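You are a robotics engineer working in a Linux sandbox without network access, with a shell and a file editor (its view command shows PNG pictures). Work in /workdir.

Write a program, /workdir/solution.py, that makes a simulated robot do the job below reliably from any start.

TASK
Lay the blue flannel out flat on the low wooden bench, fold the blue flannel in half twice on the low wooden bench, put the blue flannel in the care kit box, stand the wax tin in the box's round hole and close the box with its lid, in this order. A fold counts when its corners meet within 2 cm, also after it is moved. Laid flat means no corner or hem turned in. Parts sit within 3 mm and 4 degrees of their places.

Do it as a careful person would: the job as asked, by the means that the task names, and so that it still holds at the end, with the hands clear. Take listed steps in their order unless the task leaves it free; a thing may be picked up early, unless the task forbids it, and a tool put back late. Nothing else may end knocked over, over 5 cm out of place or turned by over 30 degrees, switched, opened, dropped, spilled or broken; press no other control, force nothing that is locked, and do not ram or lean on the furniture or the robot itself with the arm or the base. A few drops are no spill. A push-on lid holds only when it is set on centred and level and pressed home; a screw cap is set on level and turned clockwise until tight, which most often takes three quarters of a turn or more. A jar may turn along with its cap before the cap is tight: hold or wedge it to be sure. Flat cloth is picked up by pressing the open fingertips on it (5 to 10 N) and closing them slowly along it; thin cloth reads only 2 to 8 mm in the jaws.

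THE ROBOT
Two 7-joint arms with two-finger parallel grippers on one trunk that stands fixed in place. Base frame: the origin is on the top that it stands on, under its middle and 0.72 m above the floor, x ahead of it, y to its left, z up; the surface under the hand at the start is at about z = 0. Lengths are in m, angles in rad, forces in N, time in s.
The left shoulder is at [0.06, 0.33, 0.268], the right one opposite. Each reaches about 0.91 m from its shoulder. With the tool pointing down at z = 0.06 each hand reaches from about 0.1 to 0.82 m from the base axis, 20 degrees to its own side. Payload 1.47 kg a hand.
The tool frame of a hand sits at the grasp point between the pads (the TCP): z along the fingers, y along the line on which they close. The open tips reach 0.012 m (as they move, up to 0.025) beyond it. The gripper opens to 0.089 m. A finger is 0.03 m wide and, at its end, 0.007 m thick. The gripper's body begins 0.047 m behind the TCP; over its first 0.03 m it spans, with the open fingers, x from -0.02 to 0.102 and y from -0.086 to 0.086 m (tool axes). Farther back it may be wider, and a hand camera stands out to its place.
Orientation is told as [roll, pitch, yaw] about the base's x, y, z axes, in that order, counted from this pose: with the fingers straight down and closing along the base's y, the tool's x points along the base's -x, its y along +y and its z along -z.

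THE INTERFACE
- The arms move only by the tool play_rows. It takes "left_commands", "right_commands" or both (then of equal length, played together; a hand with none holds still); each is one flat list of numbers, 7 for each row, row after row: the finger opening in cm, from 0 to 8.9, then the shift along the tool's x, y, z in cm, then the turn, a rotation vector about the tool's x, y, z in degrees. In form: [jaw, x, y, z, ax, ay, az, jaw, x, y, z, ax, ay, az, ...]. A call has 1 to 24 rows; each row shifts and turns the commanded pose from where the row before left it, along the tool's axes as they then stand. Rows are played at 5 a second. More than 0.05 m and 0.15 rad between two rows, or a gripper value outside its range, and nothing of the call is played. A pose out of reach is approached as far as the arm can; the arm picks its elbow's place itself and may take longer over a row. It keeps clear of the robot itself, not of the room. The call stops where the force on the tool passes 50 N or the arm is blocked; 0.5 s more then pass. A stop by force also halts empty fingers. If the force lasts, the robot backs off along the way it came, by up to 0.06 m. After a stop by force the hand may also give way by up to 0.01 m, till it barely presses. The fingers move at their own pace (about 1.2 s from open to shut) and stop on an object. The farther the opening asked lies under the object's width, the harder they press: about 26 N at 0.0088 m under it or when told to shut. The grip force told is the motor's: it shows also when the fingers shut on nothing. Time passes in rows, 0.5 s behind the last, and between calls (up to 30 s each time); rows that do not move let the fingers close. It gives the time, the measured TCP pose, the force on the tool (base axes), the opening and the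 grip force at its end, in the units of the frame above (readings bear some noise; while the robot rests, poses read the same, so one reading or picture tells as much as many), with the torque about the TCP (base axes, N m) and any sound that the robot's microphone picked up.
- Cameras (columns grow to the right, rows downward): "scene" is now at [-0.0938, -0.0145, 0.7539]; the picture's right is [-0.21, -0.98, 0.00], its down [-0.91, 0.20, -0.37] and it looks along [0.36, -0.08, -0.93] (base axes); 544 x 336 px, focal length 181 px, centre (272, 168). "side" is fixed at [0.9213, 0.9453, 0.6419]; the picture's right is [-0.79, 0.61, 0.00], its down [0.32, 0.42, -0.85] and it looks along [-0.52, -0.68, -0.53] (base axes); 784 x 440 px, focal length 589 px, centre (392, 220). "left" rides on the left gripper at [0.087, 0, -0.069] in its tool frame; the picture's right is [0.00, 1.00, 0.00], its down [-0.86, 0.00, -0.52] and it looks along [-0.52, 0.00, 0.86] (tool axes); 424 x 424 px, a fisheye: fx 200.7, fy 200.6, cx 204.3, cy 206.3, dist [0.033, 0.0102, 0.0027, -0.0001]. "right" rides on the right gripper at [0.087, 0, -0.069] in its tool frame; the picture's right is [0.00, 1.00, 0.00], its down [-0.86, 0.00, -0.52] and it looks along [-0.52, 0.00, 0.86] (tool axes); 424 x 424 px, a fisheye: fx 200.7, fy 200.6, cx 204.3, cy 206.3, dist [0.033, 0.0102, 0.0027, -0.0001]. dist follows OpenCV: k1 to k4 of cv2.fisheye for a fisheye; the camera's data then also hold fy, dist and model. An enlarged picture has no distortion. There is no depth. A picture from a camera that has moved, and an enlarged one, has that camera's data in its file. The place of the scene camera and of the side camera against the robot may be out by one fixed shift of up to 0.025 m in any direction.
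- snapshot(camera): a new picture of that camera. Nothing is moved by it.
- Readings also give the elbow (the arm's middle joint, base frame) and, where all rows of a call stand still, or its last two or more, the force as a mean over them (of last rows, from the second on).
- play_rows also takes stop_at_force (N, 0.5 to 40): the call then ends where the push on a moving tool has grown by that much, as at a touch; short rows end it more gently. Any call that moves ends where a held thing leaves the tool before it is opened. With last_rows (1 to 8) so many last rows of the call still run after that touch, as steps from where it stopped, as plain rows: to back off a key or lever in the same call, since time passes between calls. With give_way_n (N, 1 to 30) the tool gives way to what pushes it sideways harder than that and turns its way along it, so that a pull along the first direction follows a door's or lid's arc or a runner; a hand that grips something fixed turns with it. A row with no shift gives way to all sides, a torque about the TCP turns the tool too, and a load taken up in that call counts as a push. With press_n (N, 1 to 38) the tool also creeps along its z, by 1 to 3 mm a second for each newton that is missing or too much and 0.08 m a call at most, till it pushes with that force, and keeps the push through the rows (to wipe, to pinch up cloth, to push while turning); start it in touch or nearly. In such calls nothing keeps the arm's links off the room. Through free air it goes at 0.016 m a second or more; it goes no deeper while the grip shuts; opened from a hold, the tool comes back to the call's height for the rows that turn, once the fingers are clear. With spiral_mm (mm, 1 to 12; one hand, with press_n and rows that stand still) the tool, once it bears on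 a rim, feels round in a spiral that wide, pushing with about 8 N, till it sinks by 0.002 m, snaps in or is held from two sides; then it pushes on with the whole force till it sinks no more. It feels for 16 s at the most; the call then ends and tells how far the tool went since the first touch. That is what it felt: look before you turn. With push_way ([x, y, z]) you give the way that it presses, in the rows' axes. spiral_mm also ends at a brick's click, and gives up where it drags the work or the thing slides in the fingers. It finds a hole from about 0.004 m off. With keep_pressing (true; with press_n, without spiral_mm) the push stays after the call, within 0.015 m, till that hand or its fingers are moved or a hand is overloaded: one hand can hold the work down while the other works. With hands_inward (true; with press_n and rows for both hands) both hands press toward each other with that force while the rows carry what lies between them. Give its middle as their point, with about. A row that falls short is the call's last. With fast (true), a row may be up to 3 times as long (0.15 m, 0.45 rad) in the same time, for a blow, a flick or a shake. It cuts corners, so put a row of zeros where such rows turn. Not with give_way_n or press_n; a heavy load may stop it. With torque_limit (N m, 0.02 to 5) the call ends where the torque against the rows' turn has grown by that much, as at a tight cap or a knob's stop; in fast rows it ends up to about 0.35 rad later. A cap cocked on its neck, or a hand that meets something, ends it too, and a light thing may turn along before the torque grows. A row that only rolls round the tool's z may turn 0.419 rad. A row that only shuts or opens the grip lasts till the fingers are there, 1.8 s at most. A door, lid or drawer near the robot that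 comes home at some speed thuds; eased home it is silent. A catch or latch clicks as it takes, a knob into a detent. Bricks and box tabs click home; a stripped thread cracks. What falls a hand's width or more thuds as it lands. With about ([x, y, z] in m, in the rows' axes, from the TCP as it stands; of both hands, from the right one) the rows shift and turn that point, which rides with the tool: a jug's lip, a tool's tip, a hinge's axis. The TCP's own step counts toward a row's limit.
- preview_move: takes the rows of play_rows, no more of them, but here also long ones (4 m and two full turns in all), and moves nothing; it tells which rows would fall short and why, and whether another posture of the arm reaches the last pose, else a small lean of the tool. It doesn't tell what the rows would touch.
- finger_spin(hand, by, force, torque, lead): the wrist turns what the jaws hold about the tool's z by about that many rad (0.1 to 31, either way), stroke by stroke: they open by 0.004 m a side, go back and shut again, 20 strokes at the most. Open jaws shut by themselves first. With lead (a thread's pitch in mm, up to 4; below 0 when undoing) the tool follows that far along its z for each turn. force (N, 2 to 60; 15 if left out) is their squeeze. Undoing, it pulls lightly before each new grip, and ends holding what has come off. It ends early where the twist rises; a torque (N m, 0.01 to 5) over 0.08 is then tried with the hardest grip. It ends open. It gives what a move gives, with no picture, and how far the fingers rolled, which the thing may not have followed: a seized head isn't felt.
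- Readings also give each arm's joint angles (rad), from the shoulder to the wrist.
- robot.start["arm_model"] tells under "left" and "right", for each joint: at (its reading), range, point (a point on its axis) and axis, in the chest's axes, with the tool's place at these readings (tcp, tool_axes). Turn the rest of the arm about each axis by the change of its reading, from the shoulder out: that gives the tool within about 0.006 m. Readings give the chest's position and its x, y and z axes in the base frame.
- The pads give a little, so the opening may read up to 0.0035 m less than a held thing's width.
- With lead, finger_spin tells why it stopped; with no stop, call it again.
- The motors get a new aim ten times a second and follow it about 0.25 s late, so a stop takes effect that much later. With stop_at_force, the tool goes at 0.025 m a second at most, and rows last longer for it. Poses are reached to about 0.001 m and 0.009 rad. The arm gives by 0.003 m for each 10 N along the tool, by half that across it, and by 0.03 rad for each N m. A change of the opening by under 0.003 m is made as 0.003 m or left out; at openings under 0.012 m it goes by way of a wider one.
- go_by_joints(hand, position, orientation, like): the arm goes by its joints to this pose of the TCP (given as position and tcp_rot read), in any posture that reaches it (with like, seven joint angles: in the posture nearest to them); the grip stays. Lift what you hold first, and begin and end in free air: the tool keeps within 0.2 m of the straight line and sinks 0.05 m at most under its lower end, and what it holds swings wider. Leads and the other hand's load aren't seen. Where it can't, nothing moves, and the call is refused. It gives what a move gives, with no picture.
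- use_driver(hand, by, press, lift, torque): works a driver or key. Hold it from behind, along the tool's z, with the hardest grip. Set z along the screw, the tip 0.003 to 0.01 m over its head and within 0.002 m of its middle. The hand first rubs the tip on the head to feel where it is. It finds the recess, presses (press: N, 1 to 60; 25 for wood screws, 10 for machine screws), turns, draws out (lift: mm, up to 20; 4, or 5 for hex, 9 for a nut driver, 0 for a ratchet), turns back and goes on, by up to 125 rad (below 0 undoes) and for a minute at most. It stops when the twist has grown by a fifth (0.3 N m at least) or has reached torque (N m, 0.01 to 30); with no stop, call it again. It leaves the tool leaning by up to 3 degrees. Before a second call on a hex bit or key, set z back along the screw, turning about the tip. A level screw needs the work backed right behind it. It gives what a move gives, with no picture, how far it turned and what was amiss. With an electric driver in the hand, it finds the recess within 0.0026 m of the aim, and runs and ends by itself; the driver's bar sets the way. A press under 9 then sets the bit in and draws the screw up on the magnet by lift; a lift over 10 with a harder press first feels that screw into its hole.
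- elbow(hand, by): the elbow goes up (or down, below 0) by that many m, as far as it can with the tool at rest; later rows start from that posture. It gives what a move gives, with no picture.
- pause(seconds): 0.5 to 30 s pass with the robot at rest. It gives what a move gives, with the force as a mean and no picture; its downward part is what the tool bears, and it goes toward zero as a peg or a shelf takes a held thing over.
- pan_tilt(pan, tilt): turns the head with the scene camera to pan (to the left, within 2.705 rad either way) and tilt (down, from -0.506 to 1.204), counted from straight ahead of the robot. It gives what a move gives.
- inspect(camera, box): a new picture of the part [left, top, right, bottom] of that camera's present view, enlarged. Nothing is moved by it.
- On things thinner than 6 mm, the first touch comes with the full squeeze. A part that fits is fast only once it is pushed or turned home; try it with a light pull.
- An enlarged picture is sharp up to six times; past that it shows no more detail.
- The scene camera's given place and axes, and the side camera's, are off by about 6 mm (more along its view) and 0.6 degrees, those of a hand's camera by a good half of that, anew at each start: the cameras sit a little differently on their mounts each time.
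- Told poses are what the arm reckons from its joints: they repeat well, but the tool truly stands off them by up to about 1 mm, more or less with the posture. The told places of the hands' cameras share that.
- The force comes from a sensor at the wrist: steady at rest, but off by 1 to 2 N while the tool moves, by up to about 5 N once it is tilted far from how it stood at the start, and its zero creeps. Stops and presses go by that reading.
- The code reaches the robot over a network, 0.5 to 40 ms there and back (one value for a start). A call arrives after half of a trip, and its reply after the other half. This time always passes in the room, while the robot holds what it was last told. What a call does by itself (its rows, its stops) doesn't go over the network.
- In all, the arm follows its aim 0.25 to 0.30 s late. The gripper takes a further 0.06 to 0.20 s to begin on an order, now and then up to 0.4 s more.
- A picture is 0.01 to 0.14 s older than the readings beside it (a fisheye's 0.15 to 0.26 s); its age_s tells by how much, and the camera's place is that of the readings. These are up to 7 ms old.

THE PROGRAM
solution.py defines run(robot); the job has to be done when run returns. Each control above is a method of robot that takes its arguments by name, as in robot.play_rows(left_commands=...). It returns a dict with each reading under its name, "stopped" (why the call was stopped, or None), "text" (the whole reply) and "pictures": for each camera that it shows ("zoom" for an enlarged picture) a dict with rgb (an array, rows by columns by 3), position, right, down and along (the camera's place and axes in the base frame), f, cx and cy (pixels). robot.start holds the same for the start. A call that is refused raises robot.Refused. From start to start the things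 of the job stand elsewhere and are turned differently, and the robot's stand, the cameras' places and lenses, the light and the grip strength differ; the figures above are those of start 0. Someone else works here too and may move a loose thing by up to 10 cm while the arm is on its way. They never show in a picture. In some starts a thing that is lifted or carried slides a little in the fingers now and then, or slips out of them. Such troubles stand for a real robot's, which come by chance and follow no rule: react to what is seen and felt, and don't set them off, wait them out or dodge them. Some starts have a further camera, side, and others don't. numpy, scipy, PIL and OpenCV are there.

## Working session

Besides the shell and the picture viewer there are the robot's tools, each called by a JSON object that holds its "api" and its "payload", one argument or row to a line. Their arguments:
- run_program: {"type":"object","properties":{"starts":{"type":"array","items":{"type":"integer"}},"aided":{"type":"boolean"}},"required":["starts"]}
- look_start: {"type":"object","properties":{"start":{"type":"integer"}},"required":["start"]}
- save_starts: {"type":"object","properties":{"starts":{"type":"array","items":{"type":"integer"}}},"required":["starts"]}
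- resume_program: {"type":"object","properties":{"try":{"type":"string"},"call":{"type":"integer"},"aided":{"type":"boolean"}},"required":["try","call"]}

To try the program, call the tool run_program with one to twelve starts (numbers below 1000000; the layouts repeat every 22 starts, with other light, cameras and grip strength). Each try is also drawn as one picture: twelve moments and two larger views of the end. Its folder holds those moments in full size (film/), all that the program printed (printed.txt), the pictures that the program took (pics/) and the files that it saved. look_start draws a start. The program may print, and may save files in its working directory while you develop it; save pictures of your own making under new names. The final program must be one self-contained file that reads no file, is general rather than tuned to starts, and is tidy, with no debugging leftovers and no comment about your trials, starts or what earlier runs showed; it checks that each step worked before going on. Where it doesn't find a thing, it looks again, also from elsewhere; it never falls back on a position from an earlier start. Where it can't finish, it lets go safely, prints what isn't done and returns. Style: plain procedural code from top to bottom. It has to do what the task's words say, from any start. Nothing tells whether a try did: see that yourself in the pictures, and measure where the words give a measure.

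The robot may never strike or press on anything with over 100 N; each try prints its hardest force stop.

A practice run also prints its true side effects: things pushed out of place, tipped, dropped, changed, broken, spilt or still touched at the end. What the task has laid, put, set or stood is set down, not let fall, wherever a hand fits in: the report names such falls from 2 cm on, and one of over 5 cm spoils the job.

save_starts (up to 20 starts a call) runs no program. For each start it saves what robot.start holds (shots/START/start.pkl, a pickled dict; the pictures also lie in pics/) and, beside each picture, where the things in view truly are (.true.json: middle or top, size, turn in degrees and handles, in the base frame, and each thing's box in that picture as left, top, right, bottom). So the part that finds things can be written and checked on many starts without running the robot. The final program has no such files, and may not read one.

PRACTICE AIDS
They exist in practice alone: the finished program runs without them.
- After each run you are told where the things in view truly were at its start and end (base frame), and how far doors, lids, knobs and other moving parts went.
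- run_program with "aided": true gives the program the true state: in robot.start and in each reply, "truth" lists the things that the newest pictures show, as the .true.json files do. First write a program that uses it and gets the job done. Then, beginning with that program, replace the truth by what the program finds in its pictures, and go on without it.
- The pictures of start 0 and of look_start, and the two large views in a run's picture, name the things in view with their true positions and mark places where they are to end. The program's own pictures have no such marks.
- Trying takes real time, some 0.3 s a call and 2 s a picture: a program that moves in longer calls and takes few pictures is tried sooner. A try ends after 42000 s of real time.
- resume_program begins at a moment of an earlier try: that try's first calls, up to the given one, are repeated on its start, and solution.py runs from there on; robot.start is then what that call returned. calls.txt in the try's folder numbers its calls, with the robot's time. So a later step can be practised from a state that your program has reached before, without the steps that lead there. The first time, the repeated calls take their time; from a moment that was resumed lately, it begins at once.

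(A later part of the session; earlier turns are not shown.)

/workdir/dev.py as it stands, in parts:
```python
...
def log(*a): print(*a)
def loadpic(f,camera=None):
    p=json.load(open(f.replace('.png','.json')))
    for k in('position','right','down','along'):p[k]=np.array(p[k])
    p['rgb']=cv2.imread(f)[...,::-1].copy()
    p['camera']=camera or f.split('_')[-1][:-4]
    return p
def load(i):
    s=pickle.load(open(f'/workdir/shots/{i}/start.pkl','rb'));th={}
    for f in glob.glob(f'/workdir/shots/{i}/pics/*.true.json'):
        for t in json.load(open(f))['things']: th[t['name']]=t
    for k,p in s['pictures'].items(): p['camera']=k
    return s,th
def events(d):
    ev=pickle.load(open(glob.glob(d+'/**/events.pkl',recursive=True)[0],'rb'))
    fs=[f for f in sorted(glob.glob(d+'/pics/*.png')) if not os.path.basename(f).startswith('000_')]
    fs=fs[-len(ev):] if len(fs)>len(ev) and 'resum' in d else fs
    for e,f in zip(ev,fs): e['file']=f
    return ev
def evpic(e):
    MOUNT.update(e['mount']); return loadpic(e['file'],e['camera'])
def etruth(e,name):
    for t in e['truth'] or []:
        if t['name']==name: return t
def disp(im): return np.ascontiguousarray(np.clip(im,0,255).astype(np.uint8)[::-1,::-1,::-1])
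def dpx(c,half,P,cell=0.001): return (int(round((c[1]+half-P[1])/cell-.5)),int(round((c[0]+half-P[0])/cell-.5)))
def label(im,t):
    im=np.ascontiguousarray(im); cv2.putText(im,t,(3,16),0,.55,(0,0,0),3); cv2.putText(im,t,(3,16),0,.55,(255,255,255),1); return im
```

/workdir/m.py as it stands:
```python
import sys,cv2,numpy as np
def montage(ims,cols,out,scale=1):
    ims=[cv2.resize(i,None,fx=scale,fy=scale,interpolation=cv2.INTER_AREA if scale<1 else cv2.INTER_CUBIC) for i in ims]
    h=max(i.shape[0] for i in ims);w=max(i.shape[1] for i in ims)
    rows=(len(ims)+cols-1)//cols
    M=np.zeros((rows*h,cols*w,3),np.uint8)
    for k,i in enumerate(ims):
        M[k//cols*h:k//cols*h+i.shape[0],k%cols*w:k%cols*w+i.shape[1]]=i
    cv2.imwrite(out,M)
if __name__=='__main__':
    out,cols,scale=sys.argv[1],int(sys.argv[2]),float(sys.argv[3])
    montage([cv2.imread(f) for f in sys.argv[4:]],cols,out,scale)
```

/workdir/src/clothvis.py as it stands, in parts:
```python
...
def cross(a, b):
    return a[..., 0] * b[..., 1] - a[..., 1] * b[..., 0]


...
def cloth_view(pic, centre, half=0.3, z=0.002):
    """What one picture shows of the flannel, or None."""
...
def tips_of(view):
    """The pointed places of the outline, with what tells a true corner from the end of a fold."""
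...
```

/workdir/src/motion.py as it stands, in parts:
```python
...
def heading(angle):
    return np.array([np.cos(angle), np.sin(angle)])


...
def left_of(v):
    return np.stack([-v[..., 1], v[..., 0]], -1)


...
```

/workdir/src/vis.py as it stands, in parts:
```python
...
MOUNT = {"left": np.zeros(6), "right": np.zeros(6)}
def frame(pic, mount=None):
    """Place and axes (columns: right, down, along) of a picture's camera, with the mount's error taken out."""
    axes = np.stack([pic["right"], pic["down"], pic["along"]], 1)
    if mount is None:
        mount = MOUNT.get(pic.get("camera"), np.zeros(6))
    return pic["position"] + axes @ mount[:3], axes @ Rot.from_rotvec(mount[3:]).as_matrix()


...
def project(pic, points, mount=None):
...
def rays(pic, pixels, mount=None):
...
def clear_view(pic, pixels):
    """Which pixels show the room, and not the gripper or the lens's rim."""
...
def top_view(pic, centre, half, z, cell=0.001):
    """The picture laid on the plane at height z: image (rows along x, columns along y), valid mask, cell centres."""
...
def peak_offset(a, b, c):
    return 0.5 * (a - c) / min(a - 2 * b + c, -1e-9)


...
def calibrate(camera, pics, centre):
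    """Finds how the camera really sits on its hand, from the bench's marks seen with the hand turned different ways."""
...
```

View /workdir/v/a.png

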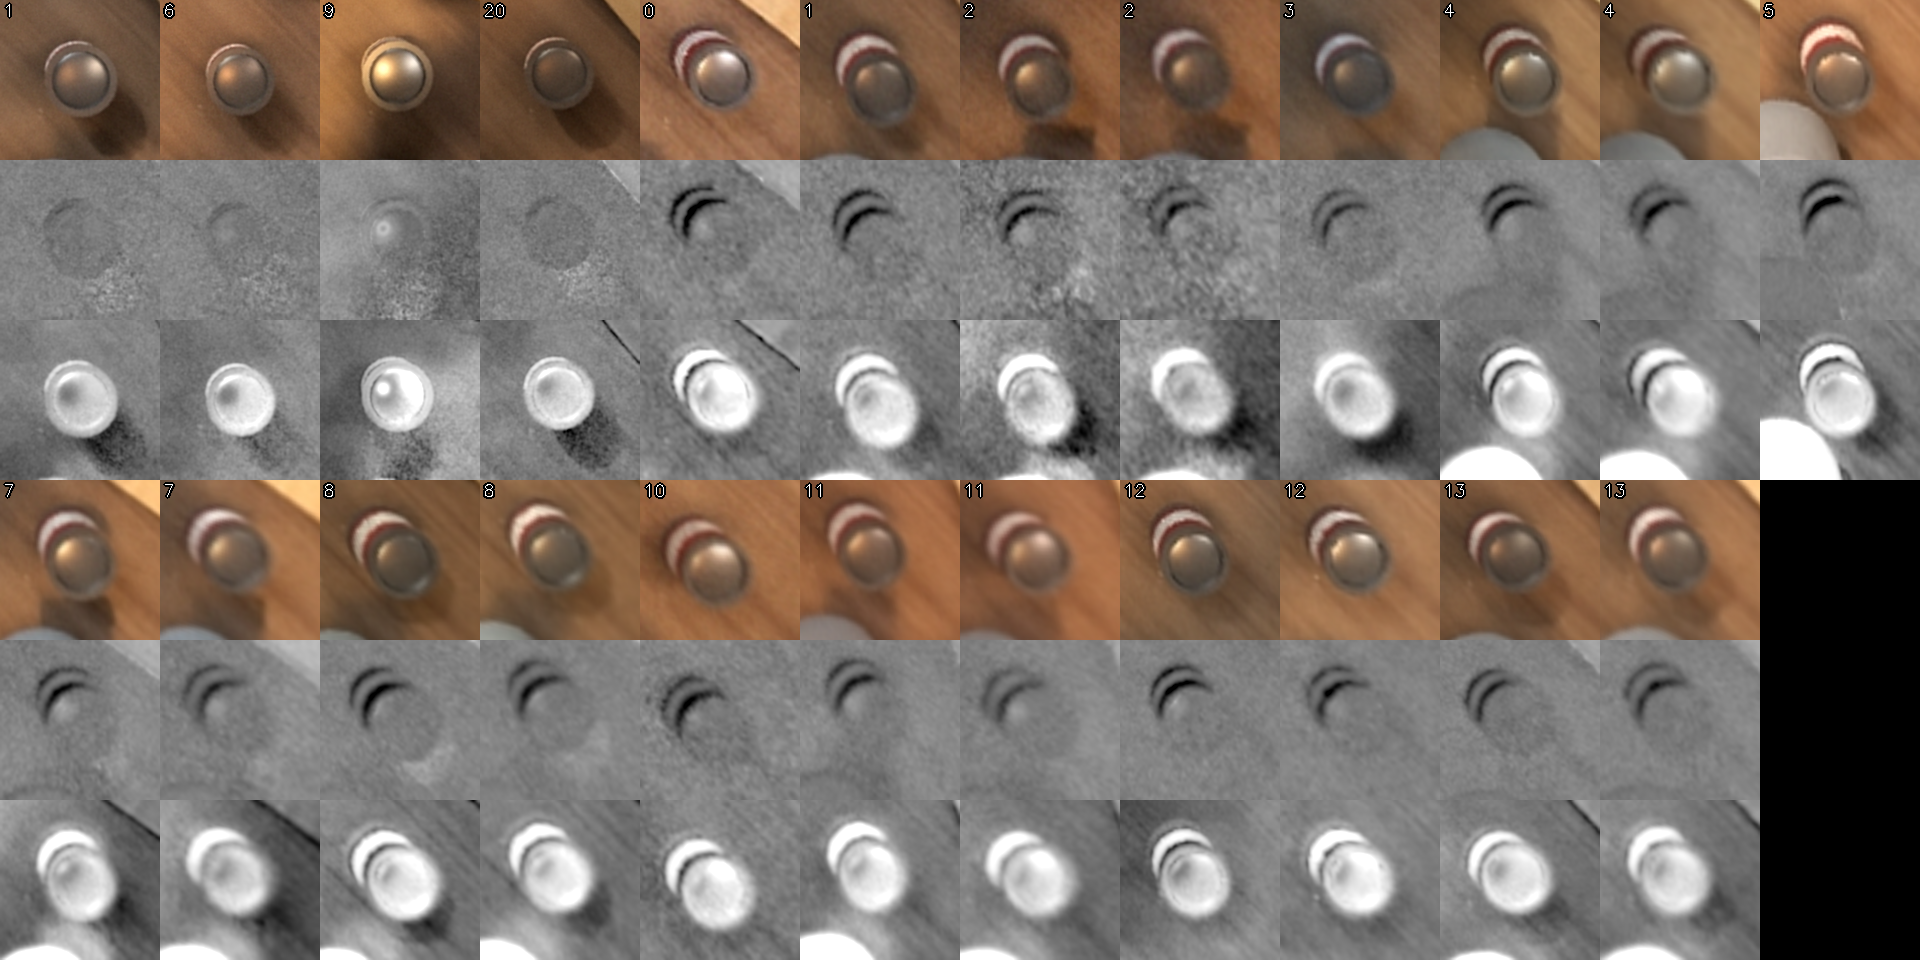

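```bash
cd /workdir; cat > src/rigid.py <<'E'

# ---------------------------------------------------------------- seeing the box, the lid and the tin
# A place is [x, y, yaw, z, tilt about its x, tilt about its y]. The box's own y points to the end with the round hole.

BOX = np.array([0.212, 0.282])   # the lid has the same outline
RIM, WALL, INSERT = 0.044, 0.006, 0.013
LID_TOP, LIP = 0.012, 0.006
TIN_RADIUS, TIN_TOP, HOLE_RADIUS = 0.026, 0.028, 0.028
YELLOW, BLUISH = np.array([-1.0, 2.0, -1.0]), np.array([-1.0, 0.0, 1.0])
BENCH = np.zeros(3)              # the logarithm of the bench's colour


def learn_bench(pics):
    colours = []
    for pic in pics:
        image, valid, _ = top_view(pic, pic["position"], 0.25, 0.0, 0.005)
        colours.append(np.log(image[valid] + 3))
    colours = np.vstack(colours)
    level = colours.mean(1, keepdims=True)
    BENCH[:] = np.median(colours - level, 0) + np.median(level)


def mosaic(pics, centre, half, z, cell):
    """The colours of a plane against the bench's, each cell from the picture that sees it most steeply."""
    best, colour = 0.0, 0.0
    for pic in pics:
        image, valid, points = top_view(pic, centre, half, z, cell)
        steep = valid / np.linalg.norm(points - pic["position"], axis=-1)
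        colour = np.where((steep > best)[..., None], np.log(cv2.GaussianBlur(image, (0, 0), 0.7) + 3) - BENCH, colour)
        best = np.maximum(best, steep)
    return colour.astype(np.float32), points


def ramp(value, low, high):
    return np.clip((value - low) / (high - low), 0, 1).astype(np.float32)


def maple(colour):
    return ramp(colour @ YELLOW, 0.03, 0.11) * ramp(colour[..., 0], -0.5, -0.2)


def mean_over(grid, patch):
    return cv2.filter2D(grid, -1, (patch / patch.sum()).astype(np.float32), borderType=cv2.BORDER_CONSTANT)


def patch_axes(half, cell, yaw):
    steps = np.arange(-round(half / cell), round(half / cell) + 1) * cell
    xy = np.stack(np.meshgrid(steps, steps, indexing="ij"), -1)
    return xy @ heading(yaw), xy @ left_of(heading(yaw))


def best_of(scores, points, yaws, z, least):
    k, i, j = np.unravel_index(np.argmax(scores), np.shape(scores))
    log("rough", points[i, j], scores[k][i, j])
    return np.r_[points[i, j, :2], yaws[k], z, 0, 0] if scores[k][i, j] > least else None


def rough_lid(pics, centre, half, z=LID_TOP):
    """A maple rectangle with a brass knob in its middle."""
    colour, points = mosaic(pics, centre, half, z, 0.005)
    wood, brass = maple(colour), ramp(colour @ YELLOW, 0.35, 0.6) * ramp(colour[..., 0], -0.9, -0.5)
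    knob = cv2.dilate(cv2.blur(brass, (2, 2)), np.ones((11, 11)))
    yaws, scores = np.radians(np.arange(0, 180, 5)), []
    for yaw in yaws:
        u, v = patch_axes(0.21, 0.005, yaw)
        out = np.maximum(np.abs(u) - BOX[0] / 2, np.abs(v) - BOX[1] / 2)
        scores.append((mean_over(wood, out < 0) - 0.5 * mean_over(wood, (out > 0) & (out < 0.02))) * (0.5 + 0.5 * knob))
    return best_of(scores, points, yaws, z, 0.5)


def rough_box(pics, centre, half):
    """A square of green felt, or of flannel, with a strip of maple along one side."""
    colour, points = mosaic(pics, centre, half, 0.015, 0.005)
    wood, lining = maple(colour), ramp(colour[..., 1] - colour[..., 0], 0.17, 0.27)
    yaws, scores = np.radians(np.arange(0, 360, 5)), []
    for yaw in yaws:
        u, v = patch_axes(0.21, 0.005, yaw)
        out = np.maximum(np.abs(u), np.abs(v + 0.035)) - 0.1
        square = mean_over(lining, out < 0) - mean_over(lining, (out > 0) & (out < 0.025))
        scores.append(np.maximum(square, 0) * np.sqrt(mean_over(wood, (np.abs(u) < 0.1) & (np.abs(v - 0.1) < 0.035)).clip(0, 0.5) * 2))
    return best_of(scores, points, yaws, RIM, 0.45)


def rough_disc(pics, centre, half, z, radius, tint, least):
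    """A disc that has more of a tint than its surroundings on nearly all sides."""
    colour, points = mosaic(pics, centre, half, z, 0.002)
    value = np.clip(colour @ tint, -0.4, 0.4).astype(np.float32)
    u, v = patch_axes(radius + 0.014, 0.002, 0)
    out, sector = np.hypot(u, v) - radius, np.floor(np.arctan2(v, u) / (np.pi / 4)) % 8
    steps = np.sort([mean_over(value, (sector == k) & (out > -0.01) & (out < -0.001)) - mean_over(value, (sector == k) & (out > 0.002) & (out < 0.012))
                     for k in range(8)], 0)
    return best_of([np.minimum(steps[:7].mean(0), 2 * steps[2])], points, [0], z, least)


def rough_tin(pics, centre, half):
    return rough_disc(pics, centre, half, TIN_TOP, TIN_RADIUS, BLUISH, 0.08)


def placed(place, local):
    """Points given in a thing's own axes, in the base frame."""
    turn = Rot.from_euler("z", place[2]) * Rot.from_rotvec([place[4], place[5], 0])
    return np.asarray(local, float) @ turn.as_matrix().T + place[[0, 1, 3]]


def rectangle_edges(size):
    """Points along the sides of a rectangle, and their outward normals."""
    points, normals = [], []
    for normal in ([1, 0], [0, 1], [-1, 0], [0, -1]):
        way = left_of(np.array(normal))
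        reach = np.abs(way) @ size / 2 - 0.012
        for along in np.linspace(-reach, reach, 22):
            points.append([*(normal * size / 2 + along * way), 0])
            normals.append([*normal, 0])
    return np.array(points), np.array(normals, float)


def circle_edges(radius):
    normals = np.c_[heading(np.linspace(0, 2 * np.pi, 40, endpoint=False)).T, np.zeros(40)]
    return radius * normals, normals


def find_steps(pic, points, normals, reach, tint):
    """For each point, the pixel nearby along its normal where the tint falls most sharply (without one: where the colour changes)."""
    along = np.arange(-reach - 0.004, reach + 0.004, 0.0004)
    across = np.cross(normals, [0, 0, 1])[:, None, None] * np.linspace(-0.002, 0.002, 3)[:, None]
    uv = project(pic, points[:, None, None] + normals[:, None, None] * along[:, None, None] + across)
    colours = np.stack([map_coordinates(pic["rgb"][..., c].astype(float), [uv[..., 1], uv[..., 0]], order=1).mean(2) for c in range(3)], -1)
    if tint is None:
        step = np.linalg.norm(gaussian_filter1d(colours, 2.0, axis=1, order=1), axis=-1) / 100
    else:
        step = -gaussian_filter1d(np.log(colours + 3) @ tint, 4.0, axis=1, order=1)
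    top = step[:, 10:-10].argmax(1) + 10
    offsets = [along[k] + 0.0004 * np.clip(peak_offset(*row[k - 1:k + 2]), -1, 1) for row, k in zip(step, top)]
    seen = clear_view(pic, uv[:, [10, -10], 1]).all(1)
    return project(pic, points + normals * np.array(offsets)[:, None]), seen, step.max(1) > 0.003


def fit_edges(pics, place, edges, tint, free, reaches):
    """Moves a place till the thing's edges lie where the pictures show them. edges gives their points and normals, in the
    thing's axes, for a camera's eye in those axes. Returns the place and the share of the edges in view that agree."""
    place = np.array(place, float)
    for reach, sharp in [(r, False) for r in reaches] + [(0.0025, True), (0.0015, True)]:
        local, normals, eyes, ways, in_view = [], [], [], [], 0
        for pic in pics:
            origin, eye = placed(place, [0, 0, 0]), frame(pic)[0]
            axes = placed(place, np.eye(3)) - origin
            points, outward = edges(axes @ (eye - origin))
            pixels, seen, clear = find_steps(pic, placed(place, points), outward @ axes, reach, None if sharp else tint)
            use, in_view = seen & clear, in_view + seen.sum()
            local, normals = local + list(points[use]), normals + list(outward[use])
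            eyes, ways = eyes + [eye] * use.sum(), ways + list(rays(pic, pixels[use])[1])
        if len(local) < 15:
            return place, 0.0

        def misfit(change):
            trial = place + change @ np.eye(6)[free]
            axes = placed(trial, np.eye(3)) - placed(trial, [0, 0, 0])
            gap, way = (np.array(eyes) - placed(trial, local)) @ axes.T, np.array(ways) @ axes.T
            return ((gap - way * gap[:, 2:] / way[:, 2:]) * normals).sum(1) * 1000

        change = np.zeros(len(free))
        for scale in (400 * reach, 150 * reach + 0.3):
            change = least_squares(misfit, change, loss="cauchy", f_scale=scale, x_scale=0.01).x
        off = misfit(change)
        place += change @ np.eye(6)[free]
    log("fit", place, len(off), in_view, "bias", np.median(off).round(2), "scatter", np.median(np.abs(off)).round(2))
    return place, (np.abs(off) < 1.2).sum() / in_view


def box_edges(eye):
    """The box's outline: the rim of the walls whose outsides face away from the eye, and the foot of the others."""
    points, normals = rectangle_edges(BOX)
    points[((eye - points) * normals).sum(1) > 0, 2] = -RIM
    return points, normals


def fit_box(pics, place):
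    return fit_edges(pics, place, box_edges, -YELLOW, [0, 1, 2], (0.016, 0.007))


def fit_lid(pics, place, free=(0, 1, 2)):
    return fit_edges(pics, place, lambda eye: rectangle_edges(BOX), YELLOW, list(free), (0.016, 0.007))


def fit_tin(pics, place):
    return fit_edges(pics, place, lambda eye: circle_edges(TIN_RADIUS), BLUISH, [0, 1], (0.005,))


def fit_hole(pics, place):
    return fit_edges(pics, place, lambda eye: circle_edges(HOLE_RADIUS), -YELLOW, [0, 1], (0.005,))
E
cat > /tmp/t1.py <<'E'
exec(open('/workdir/dev.py').read())
for i in (1,6,9,20):
    s,th=load(i); fs=sorted(glob.glob(f'runs/004_start{i}/pics/*_left.png'))[1:]
    P=[loadpic(f) for f in fs]
    MOUNT['left'][:]=0
    b=th['care kit box']['centre']; print(i,len(P),calibrate('left',P[:4],np.array(b[:2])-0.1))
    learn_bench(P[3:]); print(BENCH)
    t=time.time()
    box=rough_box(P[:1],(0.45,0.05),0.5); lid=rough_lid(P[4:5],(0.45,0.05),0.5); tin=rough_tin(P[3:],(0.45,0.05),0.5); print('t',time.time()-t)
    print('true box',b,'lid',th['maple box lid']['centre'],np.radians(th['maple box lid']['yaw']).round(3),'tin',th['red wax tin']['centre'])
    for p in P[:3]: print(fit_box([p],box)[1])
    box=fit_box(P[:3],box)[0]
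    if lid is not None: print(fit_lid(P[4:5],lid,range(4))[1])
    if tin is not None: print(fit_edges(P[4:],tin,lambda e:circle_edges(TIN_RADIUS),BLUISH,[0,1,3],(0.005,))[1])
    h=rough_disc(P[:1],placed(box,[0,0.1,0]),0.1,INSERT,HOLE_RADIUS,-YELLOW,0.05)
    h,q=fit_edges(P[:3],h,lambda e:circle_edges(HOLE_RADIUS),-YELLOW,[0,1,3],(0.005,)); d=h[:2]-box[:2]; print('hole',q,d@heading(box[2]),d@left_of(heading(box[2])))
E
python3 /tmp/t1.py 2>&1 | cut -c1-150
```

```text
Traceback (most recent call last):
  File "/tmp/t1.py", line 6, in <module>
    b=th['care kit box']['centre']; print(i,len(P),calibrate('left',P[:4],np.array(b[:2])-0.1))
      ~~^^^^^^^^^^^^^^^^
KeyError: 'care kit box'
```

```bash
cd /workdir; sed -i "s/b=th\['care kit box'\]\['centre'\];/b=np.array(th['care kit box inside']['top'])+[-.0248,.0248,0];/" /tmp/t1.py; python3 /tmp/t1.py 2>&1 | cut -c1-150
```

```text
calibration 63 42 0.3458527065356709 [-1.2139 -0.3546  9.6179  8.0791  1.2215 -0.1184]
1 6 True
[4.8876 4.6149 4.3201]
rough [0.6875 0.2575 0.015 ] 0.8769372
rough [ 0.2375 -0.1775  0.012 ] 0.8224637
rough [ 0.123 -0.019  0.028] 0.25421318
t 0.812779426574707
true box [0.6862 0.2548 0.005 ] lid [0.24, -0.173, 0.018] -0.995 tin [0.124, -0.018, 0.016]
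fit [0.683  0.2582 0.7859 0.044  0.     0.    ] 88 88 bias -0.17 scatter 0.29
0.7386363636363636
fit [0.685  0.2545 0.7874 0.044  0.     0.    ] 88 88 bias -0.54 scatter 0.58
0.9204545454545454
fit [0.6871 0.2546 0.7865 0.044  0.     0.    ] 86 86 bias -0.29 scatter 0.48
0.7325581395348837
fit [0.6858 0.2552 0.7869 0.044  0.     0.    ] 264 264 bias -0.36 scatter 0.61
fit [ 0.2388 -0.1747  2.1512  0.009   0.      0.    ] 88 88 bias -0.03 scatter 0.2
1.0
fit [ 0.1226 -0.0187  0.      0.0309  0.      0.    ] 46 46 bias 0.15 scatter 0.26
0.9130434782608695
rough [0.618  0.3228 0.013 ] 0.15032423
fit [ 0.612   0.3285  0.     -0.0038  0.      0.    ] 120 120 bias -0.67 scatter 0.78
hole 0.7083333333333334 -0.00026254434715024727 0.10402194761011377
calibration 63 35 0.3977647575645893 [-0.4741 -0.2739 -3.1809  2.8756 -2.3547  3.7743]
6 6 True
[5.0311 4.708  4.3584]
rough [0.7225 0.2225 0.015 ] 0.8832238
rough [ 0.3125 -0.2075  0.012 ] 0.7791247
rough [ 0.157 -0.055  0.028] 0.28241906
t 0.795112133026123
true box [0.7212 0.2188 0.005 ] lid [0.31, -0.206, 0.019] 2.74 tin [0.157, -0.056, 0.016]
fit [0.7234 0.2187 0.7804 0.044  0.     0.    ] 75 75 bias -0.49 scatter 0.55
0.7466666666666667
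fit [0.7205 0.2189 0.7884 0.044  0.     0.    ] 88 88 bias -0.79 scatter 0.81
0.6931818181818182
fit [0.7221 0.2213 0.7855 0.044  0.     0.    ] 88 88 bias -0.42 scatter 0.55
0.7045454545454546
fit [0.7222 0.2204 0.7885 0.044  0.     0.    ] 253 253 bias -0.74 scatter 0.82
fit [ 0.3123 -0.2051  2.738   0.0107  0.      0.    ] 88 88 bias -0.06 scatter 0.27
1.0
fit [ 0.1599 -0.0531  0.      0.0385  0.      0.    ] 40 40 bias -0.19 scatter 0.51
0.75
rough [0.6523 0.2879 0.013 ] 0.15522842
fit [0.6494 0.2912 0.     0.0053 0.     0.    ] 120 120 bias -0.82 scatter 0.89
hole 0.6 -0.001021101816125086 0.1015711051216225
calibration 63 45 0.3561411585435714 [-0.483   1.4201  3.9009  1.3583 -0.3019 -2.6924]
9 6 True
[4.9304 4.6009 4.1761]
rough [0.6925 0.2575 0.015 ] 0.8138242
rough [ 0.2575 -0.1875  0.012 ] 0.4148002
rough [ 0.131 -0.005  0.028] 0.27074093
t 0.7918612957000732
true box [0.6862 0.2548 0.005 ] lid [0.264, -0.189, 0.018] -0.314 tin [0.13, -0.007, 0.016]
fit [0.6846 0.2571 0.7709 0.044  0.     0.    ] 88 88 bias -0.73 scatter 0.9
0.5340909090909091
fit [0.6861 0.2555 0.7896 0.044  0.     0.    ] 88 88 bias -0.49 scatter 0.58
0.7386363636363636
fit [0.6875 0.2561 0.7877 0.044  0.     0.    ] 88 88 bias -0.42 scatter 0.67
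0.7159090909090909
fit [0.6862 0.2555 0.7864 0.044  0.     0.    ] 264 264 bias -0.56 scatter 0.86
fit [ 0.1305 -0.0062  0.      0.0314  0.      0.    ] 40 40 bias -0.04 scatter 0.13
0.975
rough [0.6184 0.3272 0.013 ] 0.09094582
fit [ 0.6134  0.3299  0.     -0.001   0.      0.    ] 120 120 bias -0.83 scatter 0.87
hole 0.65 0.001184797245393202 0.10405246888073139
calibration 75 41 0.5710185651590094 [-2.3749  2.6459  0.6113  1.2422  0.699   1.7367]
20 6 True
[5.0781 4.7463 4.3506]
rough [0.6875 0.1875 0.015 ] 0.86877614
rough [ 0.2425 -0.2125  0.012 ] 0.72491395
rough [ 0.131 -0.079  0.028] 0.28800398
t 0.8244929313659668
true box [0.6862 0.1838 0.005 ] lid [0.244, -0.212, 0.018] -0.873 tin [0.13, -0.08, 0.016]
fit [0.684  0.1887 0.7857 0.044  0.     0.    ] 88 88 bias -0.09 scatter 0.19
0.6931818181818182
fit [0.6856 0.1844 0.7846 0.044  0.     0.    ] 88 88 bias -0.77 scatter 0.77
0.7272727272727273
fit [0.6875 0.1851 0.7881 0.044  0.     0.    ] 88 88 bias -0.44 scatter 0.58
0.7159090909090909
fit [0.6869 0.1855 0.7862 0.044  0.     0.    ] 264 264 bias -0.6 scatter 0.73
fit [ 0.2451 -0.2126  2.2719  0.0099  0.      0.    ] 88 88 bias -0.07 scatter 0.21
1.0
fit [ 0.1308 -0.0795  0.      0.0312  0.      0.    ] 60 60 bias 0.06 scatter 0.31
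0.8833333333333333
rough [0.6191 0.2531 0.013 ] 0.1430913
fit [ 0.613   0.2588  0.     -0.0024  0.      0.    ] 120 120 bias -0.78 scatter 0.8
hole 0.6666666666666666 -0.0003148192426931943 0.10404925081022415
```

```bash
cd /workdir; cat > /tmp/t1.py <<'E'
exec(open('/workdir/dev.py').read())
i=9
s,th=load(i); fs=sorted(glob.glob(f'runs/004_start{i}/pics/*_left.png'))[1:]
P=[loadpic(f) for f in fs]
b=np.array(th['care kit box inside']['top'])+[-.0248,.0248,0]
calibrate('left',P[:4],np.array(b[:2])-0.1); learn_bench(P[3:])
box=np.array([b[0],b[1],np.pi/4,RIM,0,0])
ims=[]
for f in ('007_zoom','014_zoom'):
    z=loadpic(f'runs/004_start{i}/pics/{f}.png','left'); im=cv2.resize(z['rgb'][...,::-1],None,fx=1.5,fy=1.5,interpolation=cv2.INTER_CUBIC)
    im=np.clip(255*(im/255.)**0.7,0,255).astype(np.uint8)
    pts,n=box_edges(placed(box,np.eye(3)).__sub__(placed(box,[0,0,0]))@(z['position']-placed(box,[0,0,0])))
    for q in project(z,placed(box,pts))[::2]: cv2.circle(im,tuple(((q+.5)*1.5-.5).round().astype(int)),1,(0,255,0),-1)
    for zz,col in ((0.013,(255,0,0)),):
        for q in project(z,placed(box,circle_edges(0.028)[0]+[0,0.104,zz-RIM]))[::2]: cv2.circle(im,tuple(((q+.5)*1.5-.5).round().astype(int)),1,col,-1)
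    ims.append(im)
colour,points=mosaic(P[4:5],(0.25,-0.2),0.3,0.012,0.002)
m=np.vstack([np.hstack([disp(np.exp(colour+BENCH)),disp(np.dstack([maple(colour)*255]*3))]),np.hstack([disp(np.dstack([128+300*(colour@YELLOW)]*3)),disp(np.dstack([128+150*colour[...,0]]*3))])])
montage(ims+[m],3,'v/a.png',1)
E
python3 /tmp/t1.py 2>&1 | cut -c1-150
```

```text
calibration 63 45 0.3561411585435714 [-0.483   1.4201  3.9009  1.3583 -0.3019 -2.6924]
```

View /workdir/v/a.png

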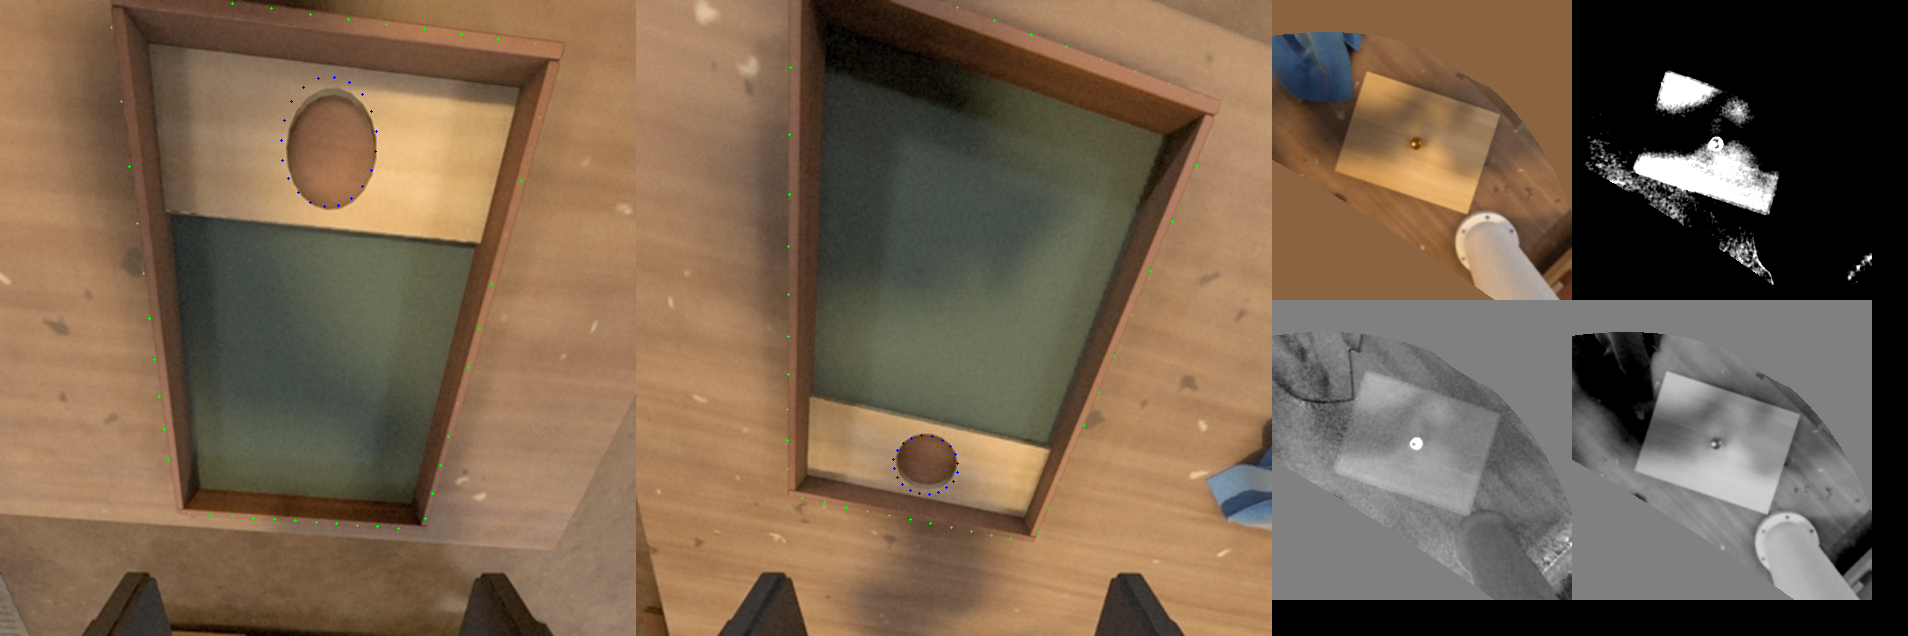

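```bash
cd /workdir; python3 - <<'E'
s=open('src/rigid.py').read()
a=s.index('def maple(colour)'); b=s.index('def placed(')
s=s[:a]+'''def mean_over(grid, patch):
    return cv2.filter2D(grid.astype(np.float32), -1, (patch / patch.sum()).astype(np.float32), borderType=cv2.BORDER_CONSTANT)


def patch_axes(half, cell, yaw):
    steps = np.arange(-round(half / cell), round(half / cell) + 1) * cell
    xy = np.stack(np.meshgrid(steps, steps, indexing="ij"), -1)
    return xy @ heading(yaw), xy @ left_of(heading(yaw))


def stands_out(value, u, v, out, band):
    """By how much the value inside an outline passes the one outside it, on nearly all sides. out: the distance from the outline."""
    sector = np.floor(np.arctan2(v, u) / (np.pi / 4)) % 8
    steps = np.sort([mean_over(value, (sector == k) & (out > -band) & (out < 0)) - mean_over(value, (sector == k) & (out > 0) & (out < band))
                     for k in range(8)], 0)
    return np.maximum(np.minimum(steps[:7].mean(0), 2 * steps[2]), 0)


def best_of(scores, points, yaws, z, least):
    k, i, j = np.unravel_index(np.argmax(scores), np.shape(scores))
    log("rough", points[i, j], scores[k][i, j])
    return np.r_[points[i, j, :2], yaws[k], z, 0, 0] if scores[k][i, j] > least else None


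def rough_lid(pics, centre, half, z=LID_TOP):
    """A maple rectangle with a brass knob in its middle."""
    colour, points = mosaic(pics, centre, half, z, 0.005)
    brass = ramp(colour @ YELLOW, 0.35, 0.6) * ramp(colour[..., 0], -0.9, -0.5)
    knob = cv2.dilate(cv2.blur(brass, (2, 2)), np.ones((11, 11)))
    yaws, scores = np.radians(np.arange(0, 180, 5)), []
    for yaw in yaws:
        u, v = patch_axes(0.21, 0.005, yaw)
        out = np.maximum(np.abs(u) - BOX[0] / 2, np.abs(v) - BOX[1] / 2)
        scores.append(stands_out(np.clip(colour @ MAPLE, -0.3, 0.5), u, v, out, 0.02) * (0.3 + 0.7 * knob))
    return best_of(scores, points, yaws, z, 0.08)


def rough_box(pics, centre, half):
    """A square of green felt, or of flannel, with a strip of maple along one side."""
    colour, points = mosaic(pics, centre, half, 0.015, 0.005)
    lining = ramp(colour[..., 1] - colour[..., 0], 0.17, 0.27)
    wood = ramp(colour @ MAPLE, 0.0, 0.2) * (1 - lining)
    yaws, scores = np.radians(np.arange(0, 360, 5)), []
    for yaw in yaws:
        u, v = patch_axes(0.21, 0.005, yaw)
        out = np.maximum(np.abs(u), np.abs(v + 0.035)) - 0.1
        square = mean_over(lining, out < 0) - mean_over(lining, (out > 0) & (out < 0.025))
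        scores.append(np.maximum(square, 0) * np.sqrt(mean_over(wood, (np.abs(u) < 0.1) & (np.abs(v - 0.1) < 0.035)).clip(0, 1)))
    return best_of(scores, points, yaws, RIM, 0.3)


def rough_tin(pics, centre, half, z=TIN_TOP):
    """A disc of bare metal, which is less brown than the wood around it."""
    colour, points = mosaic(pics, centre, half, z, 0.002)
    u, v = patch_axes(0.04, 0.002, 0)
    return best_of([stands_out(np.clip(colour @ BLUISH, -0.4, 0.4), u, v, np.hypot(u, v) - TIN_RADIUS, 0.01)], points, [0], z, 0.09)


'''+s[b:]
s=s.replace('''RIM, WALL, INSERT = 0.044, 0.006, 0.013''','''RIM, WALL, INSERT, FLOOR = 0.044, 0.006, 0.010, 0.005
HOLE = np.array([0.0, 0.104, INSERT - RIM])''').replace('LID_TOP, LIP = 0.012','LID_TOP, LIP = 0.010').replace('0.026, 0.028, 0.028','0.026, 0.031, 0.027')
s=s.replace('''np.array([-1.0, 0.0, 1.0])''','''np.array([-1.0, 0.0, 1.0])
MAPLE = YELLOW + [0, 0.25, 0]''')
a=s.index('    if tint is None:'); b=s.index('    top = step')
s=s[:a]+'''    step = -gaussian_filter1d(np.log(colours + 3) @ tint, min(1.5 + 300 * reach, 4.0), axis=1, order=1)
'''+s[b:]
s=s.replace(' (without one: where the colour changes)','').replace('''    for reach, sharp in [(r, False) for r in reaches] + [(0.0025, True), (0.0015, True)]:''','''    for reach in reaches:''').replace('None if sharp else tint','tint')
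a=s.index('def box_edges')
s=s[:a]+'''def hollow(edges, eye, depth):
    """The edges of a hollow where its floor meets the walls that the eye sees, and along the top of the others."""
    points, normals = edges
    points[:, 2] -= depth * (((eye - points) * normals).sum(1) < 0)
    return points, normals


def box_edges(eye):
    """The dark walls against the floor inside and against the bench outside, with the normals pointing into the walls."""
    inner, outer = rectangle_edges(BOX - 2 * WALL), rectangle_edges(BOX)
    inner = hollow(inner, eye, RIM - np.where(inner[0][:, 1] > 0.068, INSERT, FLOOR))
    outer = hollow((outer[0], -outer[1]), eye, RIM)
    return np.vstack([inner[0], outer[0]]), np.vstack([inner[1], outer[1]])


def fit_box(pics, place):
    return fit_edges(pics, place, box_edges, YELLOW, [0, 1, 2], (0.016, 0.007, 0.003))


def fit_lid(pics, place, free=(0, 1, 2)):
    return fit_edges(pics, place, lambda eye: rectangle_edges(BOX), MAPLE, list(free), (0.016, 0.007, 0.002))


def fit_tin(pics, place, free=(0, 1)):
    return fit_edges(pics, place, lambda eye: circle_edges(TIN_RADIUS), BLUISH, list(free), (0.005, 0.002))


def fit_hole(pics, place, free=(0, 1)):
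    return fit_edges(pics, place, lambda eye: hollow(circle_edges(HOLE_RADIUS), eye, INSERT - FLOOR), -MAPLE, list(free), (0.005, 0.002))
'''
open('src/rigid.py','w').write(s)
E
cat > /tmp/t1.py <<'E'
exec(open('/workdir/dev.py').read())
for i in (1,6,9,20):
    s,th=load(i); fs=sorted(glob.glob(f'runs/004_start{i}/pics/*_left.png'))[1:]
    P=[loadpic(f) for f in fs]
    MOUNT['left'][:]=0
    b=np.array(th['care kit box inside']['top'])+[-.0248,.0248,0]; print(i,len(P),calibrate('left',P[:4],np.array(b[:2])-0.1))
    learn_bench(P[3:])
    t=time.time()
    box=rough_box(P[:1],(0.45,0.05),0.5); lid=rough_lid(P[4:5],(0.45,0.05),0.5); tin=rough_tin(P[3:],(0.45,0.05),0.5); print('t',time.time()-t)
    print('true box',b,'lid',th['maple box lid']['centre'],np.radians(th['maple box lid']['yaw']).round(3),'tin',th['red wax tin']['centre'])
    print([round(fit_box([p],box)[1],2) for p in P[:3]])
    box=fit_box(P[:3],box)[0]
    if lid is not None: fit_lid(P[4:5],lid,range(4))
    if tin is not None: fit_tin(P[4:],tin,[0,1,3])
    h=placed(box,HOLE); h,q=fit_hole(P[:3],np.r_[h[:2],0,h[2],0,0],[0,1,3]); d=h[:2]-box[:2]; print('hole',q,d@heading(box[2]),d@left_of(heading(box[2])))
E
python3 /tmp/t1.py 2>&1 | cut -c1-110
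```

```text
calibration 63 42 0.3458527065356709 [-1.2139 -0.3546  9.6179  8.0791  1.2215 -0.1184]
1 6 True
rough [0.6875 0.2525 0.015 ] 0.71840626
rough [ 0.2375 -0.1775  0.01  ] 0.2191752
rough [ 0.125 -0.017  0.031] 0.22296849
t 1.8192031383514404
true box [0.6862 0.2548 0.005 ] lid [0.24, -0.173, 0.018] -0.995 tin [0.124, -0.018, 0.016]
fit [0.686  0.2548 0.7899 0.044  0.     0.    ] 176 176 bias 0.24 scatter 0.85
fit [0.6846 0.254  0.7886 0.044  0.     0.    ] 176 176 bias 0.43 scatter 0.81
fit [0.6861 0.2545 0.7911 0.044  0.     0.    ] 174 174 bias 0.17 scatter 0.78
[np.float64(0.61), np.float64(0.63), np.float64(0.67)]
fit [0.6857 0.2546 0.7917 0.044  0.     0.    ] 526 526 bias 0.39 scatter 0.94
fit [ 0.2387 -0.1746  2.1526  0.0106  0.      0.    ] 88 88 bias -0.07 scatter 0.31
fit [ 0.1255 -0.0172  0.      0.0386  0.      0.    ] 40 40 bias -0.08 scatter 0.74
fit [0.6123 0.3277 0.     0.0026 0.     0.    ] 120 120 bias -0.97 scatter 1.17
hole 0.5083333333333333 0.0004105515750999512 0.10360049187176261
calibration 63 35 0.3977647575645893 [-0.4741 -0.2739 -3.1809  2.8756 -2.3547  3.7743]
6 6 True
rough [0.7225 0.2175 0.015 ] 0.7206223
rough [ 0.3125 -0.2075  0.01  ] 0.22896513
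rough [ 0.159 -0.053  0.031] 0.247056
t 1.8719244003295898
true box [0.7212 0.2188 0.005 ] lid [0.31, -0.206, 0.019] 2.74 tin [0.157, -0.056, 0.016]
fit [0.722  0.2198 0.788  0.044  0.     0.    ] 164 164 bias 0.33 scatter 1.02
fit [0.7204 0.2199 0.7839 0.044  0.     0.    ] 176 176 bias 0.69 scatter 1.07
fit [0.7214 0.2203 0.7895 0.044  0.     0.    ] 176 176 bias 0.1 scatter 1.02
[np.float64(0.57), np.float64(0.54), np.float64(0.57)]
fit [0.7211 0.2201 0.7882 0.044  0.     0.    ] 516 516 bias 0.47 scatter 1.17
fit [ 0.3121 -0.2055  2.7387  0.0123  0.      0.    ] 88 88 bias 0.03 scatter 0.36
fit [ 0.1603 -0.0529  0.      0.04    0.      0.    ] 40 40 bias -0.15 scatter 0.61
fit [0.6489 0.2914 0.     0.0062 0.     0.    ] 120 120 bias -1.54 scatter 1.59
hole 0.4083333333333333 -0.00041941231612014024 0.10145690822706308
calibration 63 45 0.3561411585435714 [-0.483   1.4201  3.9009  1.3583 -0.3019 -2.6924]
9 6 True
rough [0.6875 0.2575 0.015 ] 0.5715815
rough [ 0.2625 -0.1925  0.01  ] 0.18161929
rough [ 0.133 -0.005  0.031] 0.23705804
t 1.8402099609375
true box [0.6862 0.2548 0.005 ] lid [0.264, -0.189, 0.018] -0.314 tin [0.13, -0.007, 0.016]
fit [0.6877 0.2564 0.7849 0.044  0.     0.    ] 176 176 bias -0.31 scatter 1.01
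fit [0.6864 0.2557 0.7796 0.044  0.     0.    ] 176 176 bias 0.83 scatter 1.14
fit [0.6872 0.2552 0.7874 0.044  0.     0.    ] 176 176 bias 0.29 scatter 1.09
[np.float64(0.54), np.float64(0.52), np.float64(0.55)]
fit [0.6872 0.256  0.7817 0.044  0.     0.    ] 527 528 bias 0.06 scatter 1.06
fit [ 0.264  -0.1901  2.8287  0.0124  0.      0.    ] 88 88 bias -0.02 scatter 0.42
fit [ 0.1319 -0.0054  0.      0.0353  0.      0.    ] 40 40 bias 0.02 scatter 0.31
fit [ 0.6127  0.33    0.     -0.0012  0.      0.    ] 120 120 bias -1.21 scatter 1.49
hole 0.4083333333333333 -0.0007126890541938817 0.10507637751233988
calibration 75 41 0.5710185651590094 [-2.3749  2.6459  0.6113  1.2422  0.699   1.7367]
20 6 True
rough [0.6875 0.1825 0.015 ] 0.6967513
rough [ 0.2475 -0.2125  0.01  ] 0.23360951
rough [ 0.131 -0.079  0.031] 0.2542688
t 1.8135924339294434
true box [0.6862 0.1838 0.005 ] lid [0.244, -0.212, 0.018] -0.873 tin [0.13, -0.08, 0.016]
fit [0.6867 0.1852 0.7853 0.044  0.     0.    ] 176 176 bias -0.03 scatter 0.82
fit [0.6857 0.1847 0.7846 0.044  0.     0.    ] 176 176 bias 0.49 scatter 1.09
fit [0.6872 0.1846 0.7923 0.044  0.     0.    ] 176 176 bias 0.19 scatter 0.97
[np.float64(0.67), np.float64(0.56), np.float64(0.59)]
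fit [0.6866 0.1849 0.7862 0.044  0.     0.    ] 528 528 bias 0.04 scatter 0.93
fit [ 0.2444 -0.2132  2.2726  0.0132  0.      0.    ] 88 88 bias -0.08 scatter 0.32
fit [ 0.1299 -0.0797  0.      0.0306  0.      0.    ] 60 60 bias 0.07 scatter 0.49
fit [ 0.612   0.2583  0.     -0.0018  0.      0.    ] 120 120 bias -0.99 scatter 1.19
hole 0.5 -0.0008055528765135115 0.10469948051898635
```

```bash
cd /workdir; cat > /tmp/t2.py <<'E'
exec(open('/workdir/dev.py').read())
D={}
for d in sorted(glob.glob('runs/00[67]_start*')):
    ev=events(d); sv=[e for e in ev if e['tag'] in('survey','heap')][:4]
    m=[e for e in ev if np.abs(e['mount']['left']).sum()>0][0]['mount']
    t=etruth(sv[2],'blue flannel'); P=[evpic(e) for e in sv]; MOUNT.update(m)
    views=[cloth_view(p,t['centre'],0.2) for p in P]
    D[d[5:]]=dict(mount=m,t=t,pics=P,tips=[tips_of(v) for v in views],whole=[v['whole'] for v in views])
pickle.dump(D,open('/tmp/heaps.pkl','wb'))
E
python3 /tmp/t2.py; cat > /tmp/t3.py <<'E'
exec(open('/workdir/dev.py').read())
D=pickle.load(open('/tmp/heaps.pkl','rb'))
for d,x in list(D.items())[12:]:
    oc=np.array(x['t']['own_corners']); allt=[dict(t,v=k) for k,T in enumerate(x['tips']) for t in T]
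    groups=[]
    for t in allt:
        for g in groups:
            if np.linalg.norm(g[0]['point']-t['point'])<0.012 and g[0]['inward']@t['inward']>0.7: g.append(t); break
        else: groups.append([t])
    for g in groups:
        if len(g)<2: continue
        p=np.median([t['point'] for t in g],0); dd=np.linalg.norm(oc[:,:2]-p,axis=1); k=dd.argmin()
        f=lambda key:np.median([t[key] for t in g],0)
        if abs(f('angle')-85)<35: print(d[9:], 'C%d'%k if dd[k]<0.008 else '--', len(g),'sp%.1f'%(1000*np.mean([np.linalg.norm(t['point']-p) for t in g])),'a%.0f'%f('angle'),'b%.1f'%(1000*f('blunt')),f('straight').astype(int),'c%.0f'%(1000*f('creased')),end=' | ')
    print()
E
python3 /tmp/t3.py
```

```text
0 C3 4 sp0.8 a99 b2.2 [42 48] c35 | 0 C0 4 sp1.2 a80 b1.1 [16 32] c64 | 0 -- 2 sp4.7 a108 b2.6 [20 30] c47 | 0 C2 4 sp0.2 a76 b2.4 [26 60] c34 | 0 -- 2 sp5.9 a83 b4.5 [24 30] c56 | 
1 C3 4 sp0.5 a96 b1.9 [26 60] c113 | 1 C0 2 sp0.8 a116 b2.3 [16 18] c75 | 1 -- 4 sp5.8 a67 b4.9 [16 34] c85 | 1 -- 4 sp4.1 a104 b2.4 [24 52] c28 | 1 C2 4 sp0.5 a90 b1.7 [50 60] c28 | 1 -- 2 sp4.5 a90 b3.0 [16 60] c57 | 1 -- 2 sp4.0 a99 b2.7 [22 36] c76 | 1 -- 2 sp4.6 a68 b4.3 [20 60] c53 | 
10 C3 4 sp0.5 a95 b2.5 [34 54] c22 | 10 C0 4 sp1.5 a117 b1.4 [22 42] c32 | 10 -- 4 sp2.3 a110 b2.5 [18 36] c20 | 10 -- 2 sp2.7 a110 b2.0 [22 28] c69 | 10 C2 4 sp4.3 a57 b0.7 [24 60] c80 | 
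11 C3 4 sp0.4 a88 b2.7 [60 60] c23 | 11 C0 4 sp4.1 a68 b2.0 [18 22] c43 | 11 -- 4 sp2.0 a110 b2.2 [20 46] c26 | 11 -- 4 sp3.0 a120 b2.5 [26 38] c82 | 11 C2 4 sp0.4 a85 b2.0 [30 60] c22 | 
12 C3 4 sp0.5 a91 b1.5 [34 60] c28 | 12 C0 4 sp2.7 a60 b2.3 [20 26] c46 | 12 -- 4 sp3.1 a120 b1.3 [16 38] c87 | 12 C2 4 sp3.4 a70 b2.8 [28 60] c37 | 12 -- 3 sp1.5 a86 b4.0 [16 32] c29 | 
13 C3 4 sp0.4 a98 b2.0 [42 60] c47 | 13 C0 4 sp3.4 a62 b2.9 [24 34] c115 | 13 -- 4 sp5.7 a108 b1.7 [16 60] c40 | 13 C2 4 sp1.0 a77 b2.4 [20 60] c39 | 13 -- 3 sp3.1 a112 b2.2 [16 24] c70 | 
2 -- 2 sp3.9 a103 b3.4 [18 30] c64 | 2 C3 4 sp0.5 a96 b1.9 [42 60] c46 | 2 C0 4 sp1.4 a71 b3.6 [26 58] c66 | 2 -- 4 sp2.6 a98 b2.8 [30 60] c52 | 2 C2 4 sp3.7 a59 b1.9 [18 48] c84 | 2 -- 2 sp5.3 a106 b3.4 [22 32] c69 | 
3 -- 3 sp1.6 a114 b2.5 [20 52] c43 | 3 C2 4 sp1.8 a75 b2.8 [26 60] c69 | 3 C3 4 sp1.7 a112 b2.5 [16 60] c94 | 3 -- 2 sp5.4 a117 b3.8 [18 54] c103 | 
4 C3 4 sp0.7 a90 b2.3 [52 60] c27 | 4 C0 4 sp1.6 a108 b0.9 [16 42] c39 | 4 -- 4 sp2.8 a91 b3.4 [18 24] c37 | 4 -- 3 sp2.9 a109 b1.2 [16 28] c67 | 4 C2 4 sp0.5 a88 b2.0 [44 60] c25 | 4 C1 3 sp0.6 a114 b1.1 [28 28] c44 | 
5 C3 4 sp0.8 a97 b1.6 [28 42] c46 | 5 -- 2 sp6.0 a63 b1.9 [16 34] c86 | 5 -- 4 sp3.0 a101 b2.6 [22 36] c39 | 5 C2 4 sp0.4 a89 b1.8 [40 54] c30 | 5 C0 2 sp0.9 a64 b2.7 [24 26] c75 | 5 -- 2 sp5.5 a64 b4.3 [20 28] c44 | 
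7 C3 4 sp0.5 a94 b2.8 [44 56] c38 | 7 C0 5 sp3.0 a98 b2.0 [16 36] c57 | 7 C2 4 sp0.7 a85 b2.1 [26 60] c40 | 
8 C3 4 sp0.7 a96 b2.1 [60 60] c57 | 8 C0 4 sp3.3 a88 b0.4 [28 40] c64 | 8 -- 4 sp2.7 a118 b3.1 [22 38] c67 | 8 -- 4 sp4.2 a119 b1.8 [26 48] c124 | 8 C2 4 sp0.3 a83 b2.5 [30 60] c22 | 8 C1 3 sp0.8 a116 b1.3 [20 28] c71 | 8 -- 2 sp5.3 a98 b3.5 [18 28] c72 | 
```

```bash
cd /workdir; cat > /tmp/t3.py <<'E'
exec(open('/workdir/dev.py').read())
D=pickle.load(open('/tmp/heaps.pkl','rb')); ims=[]
for d,x in list(D.items())[12:]:
    MOUNT.update(x['mount']); c=np.array(x['t']['centre']); oc=np.array(x['t']['own_corners'])
    im,_,_=top_view(x['pics'][2],c,0.14,0.002,0.0007); im=disp(255*(im/255)**0.8)
    for k,q in enumerate(oc): cv2.circle(im,dpx(c,0.14,q,0.0007),2,(0,0,255),-1); cv2.putText(im,'%d:%d'%(k,q[2]*1000),dpx(c,0.14,q+[0.004,-0.004,0],0.0007),0,.45,(0,255,255),1)
    ims.append(label(im[30:-30],d[9:]))
montage(ims,4,'v/a.png',1)
E
python3 /tmp/t3.py
```

```text
(no output)
```

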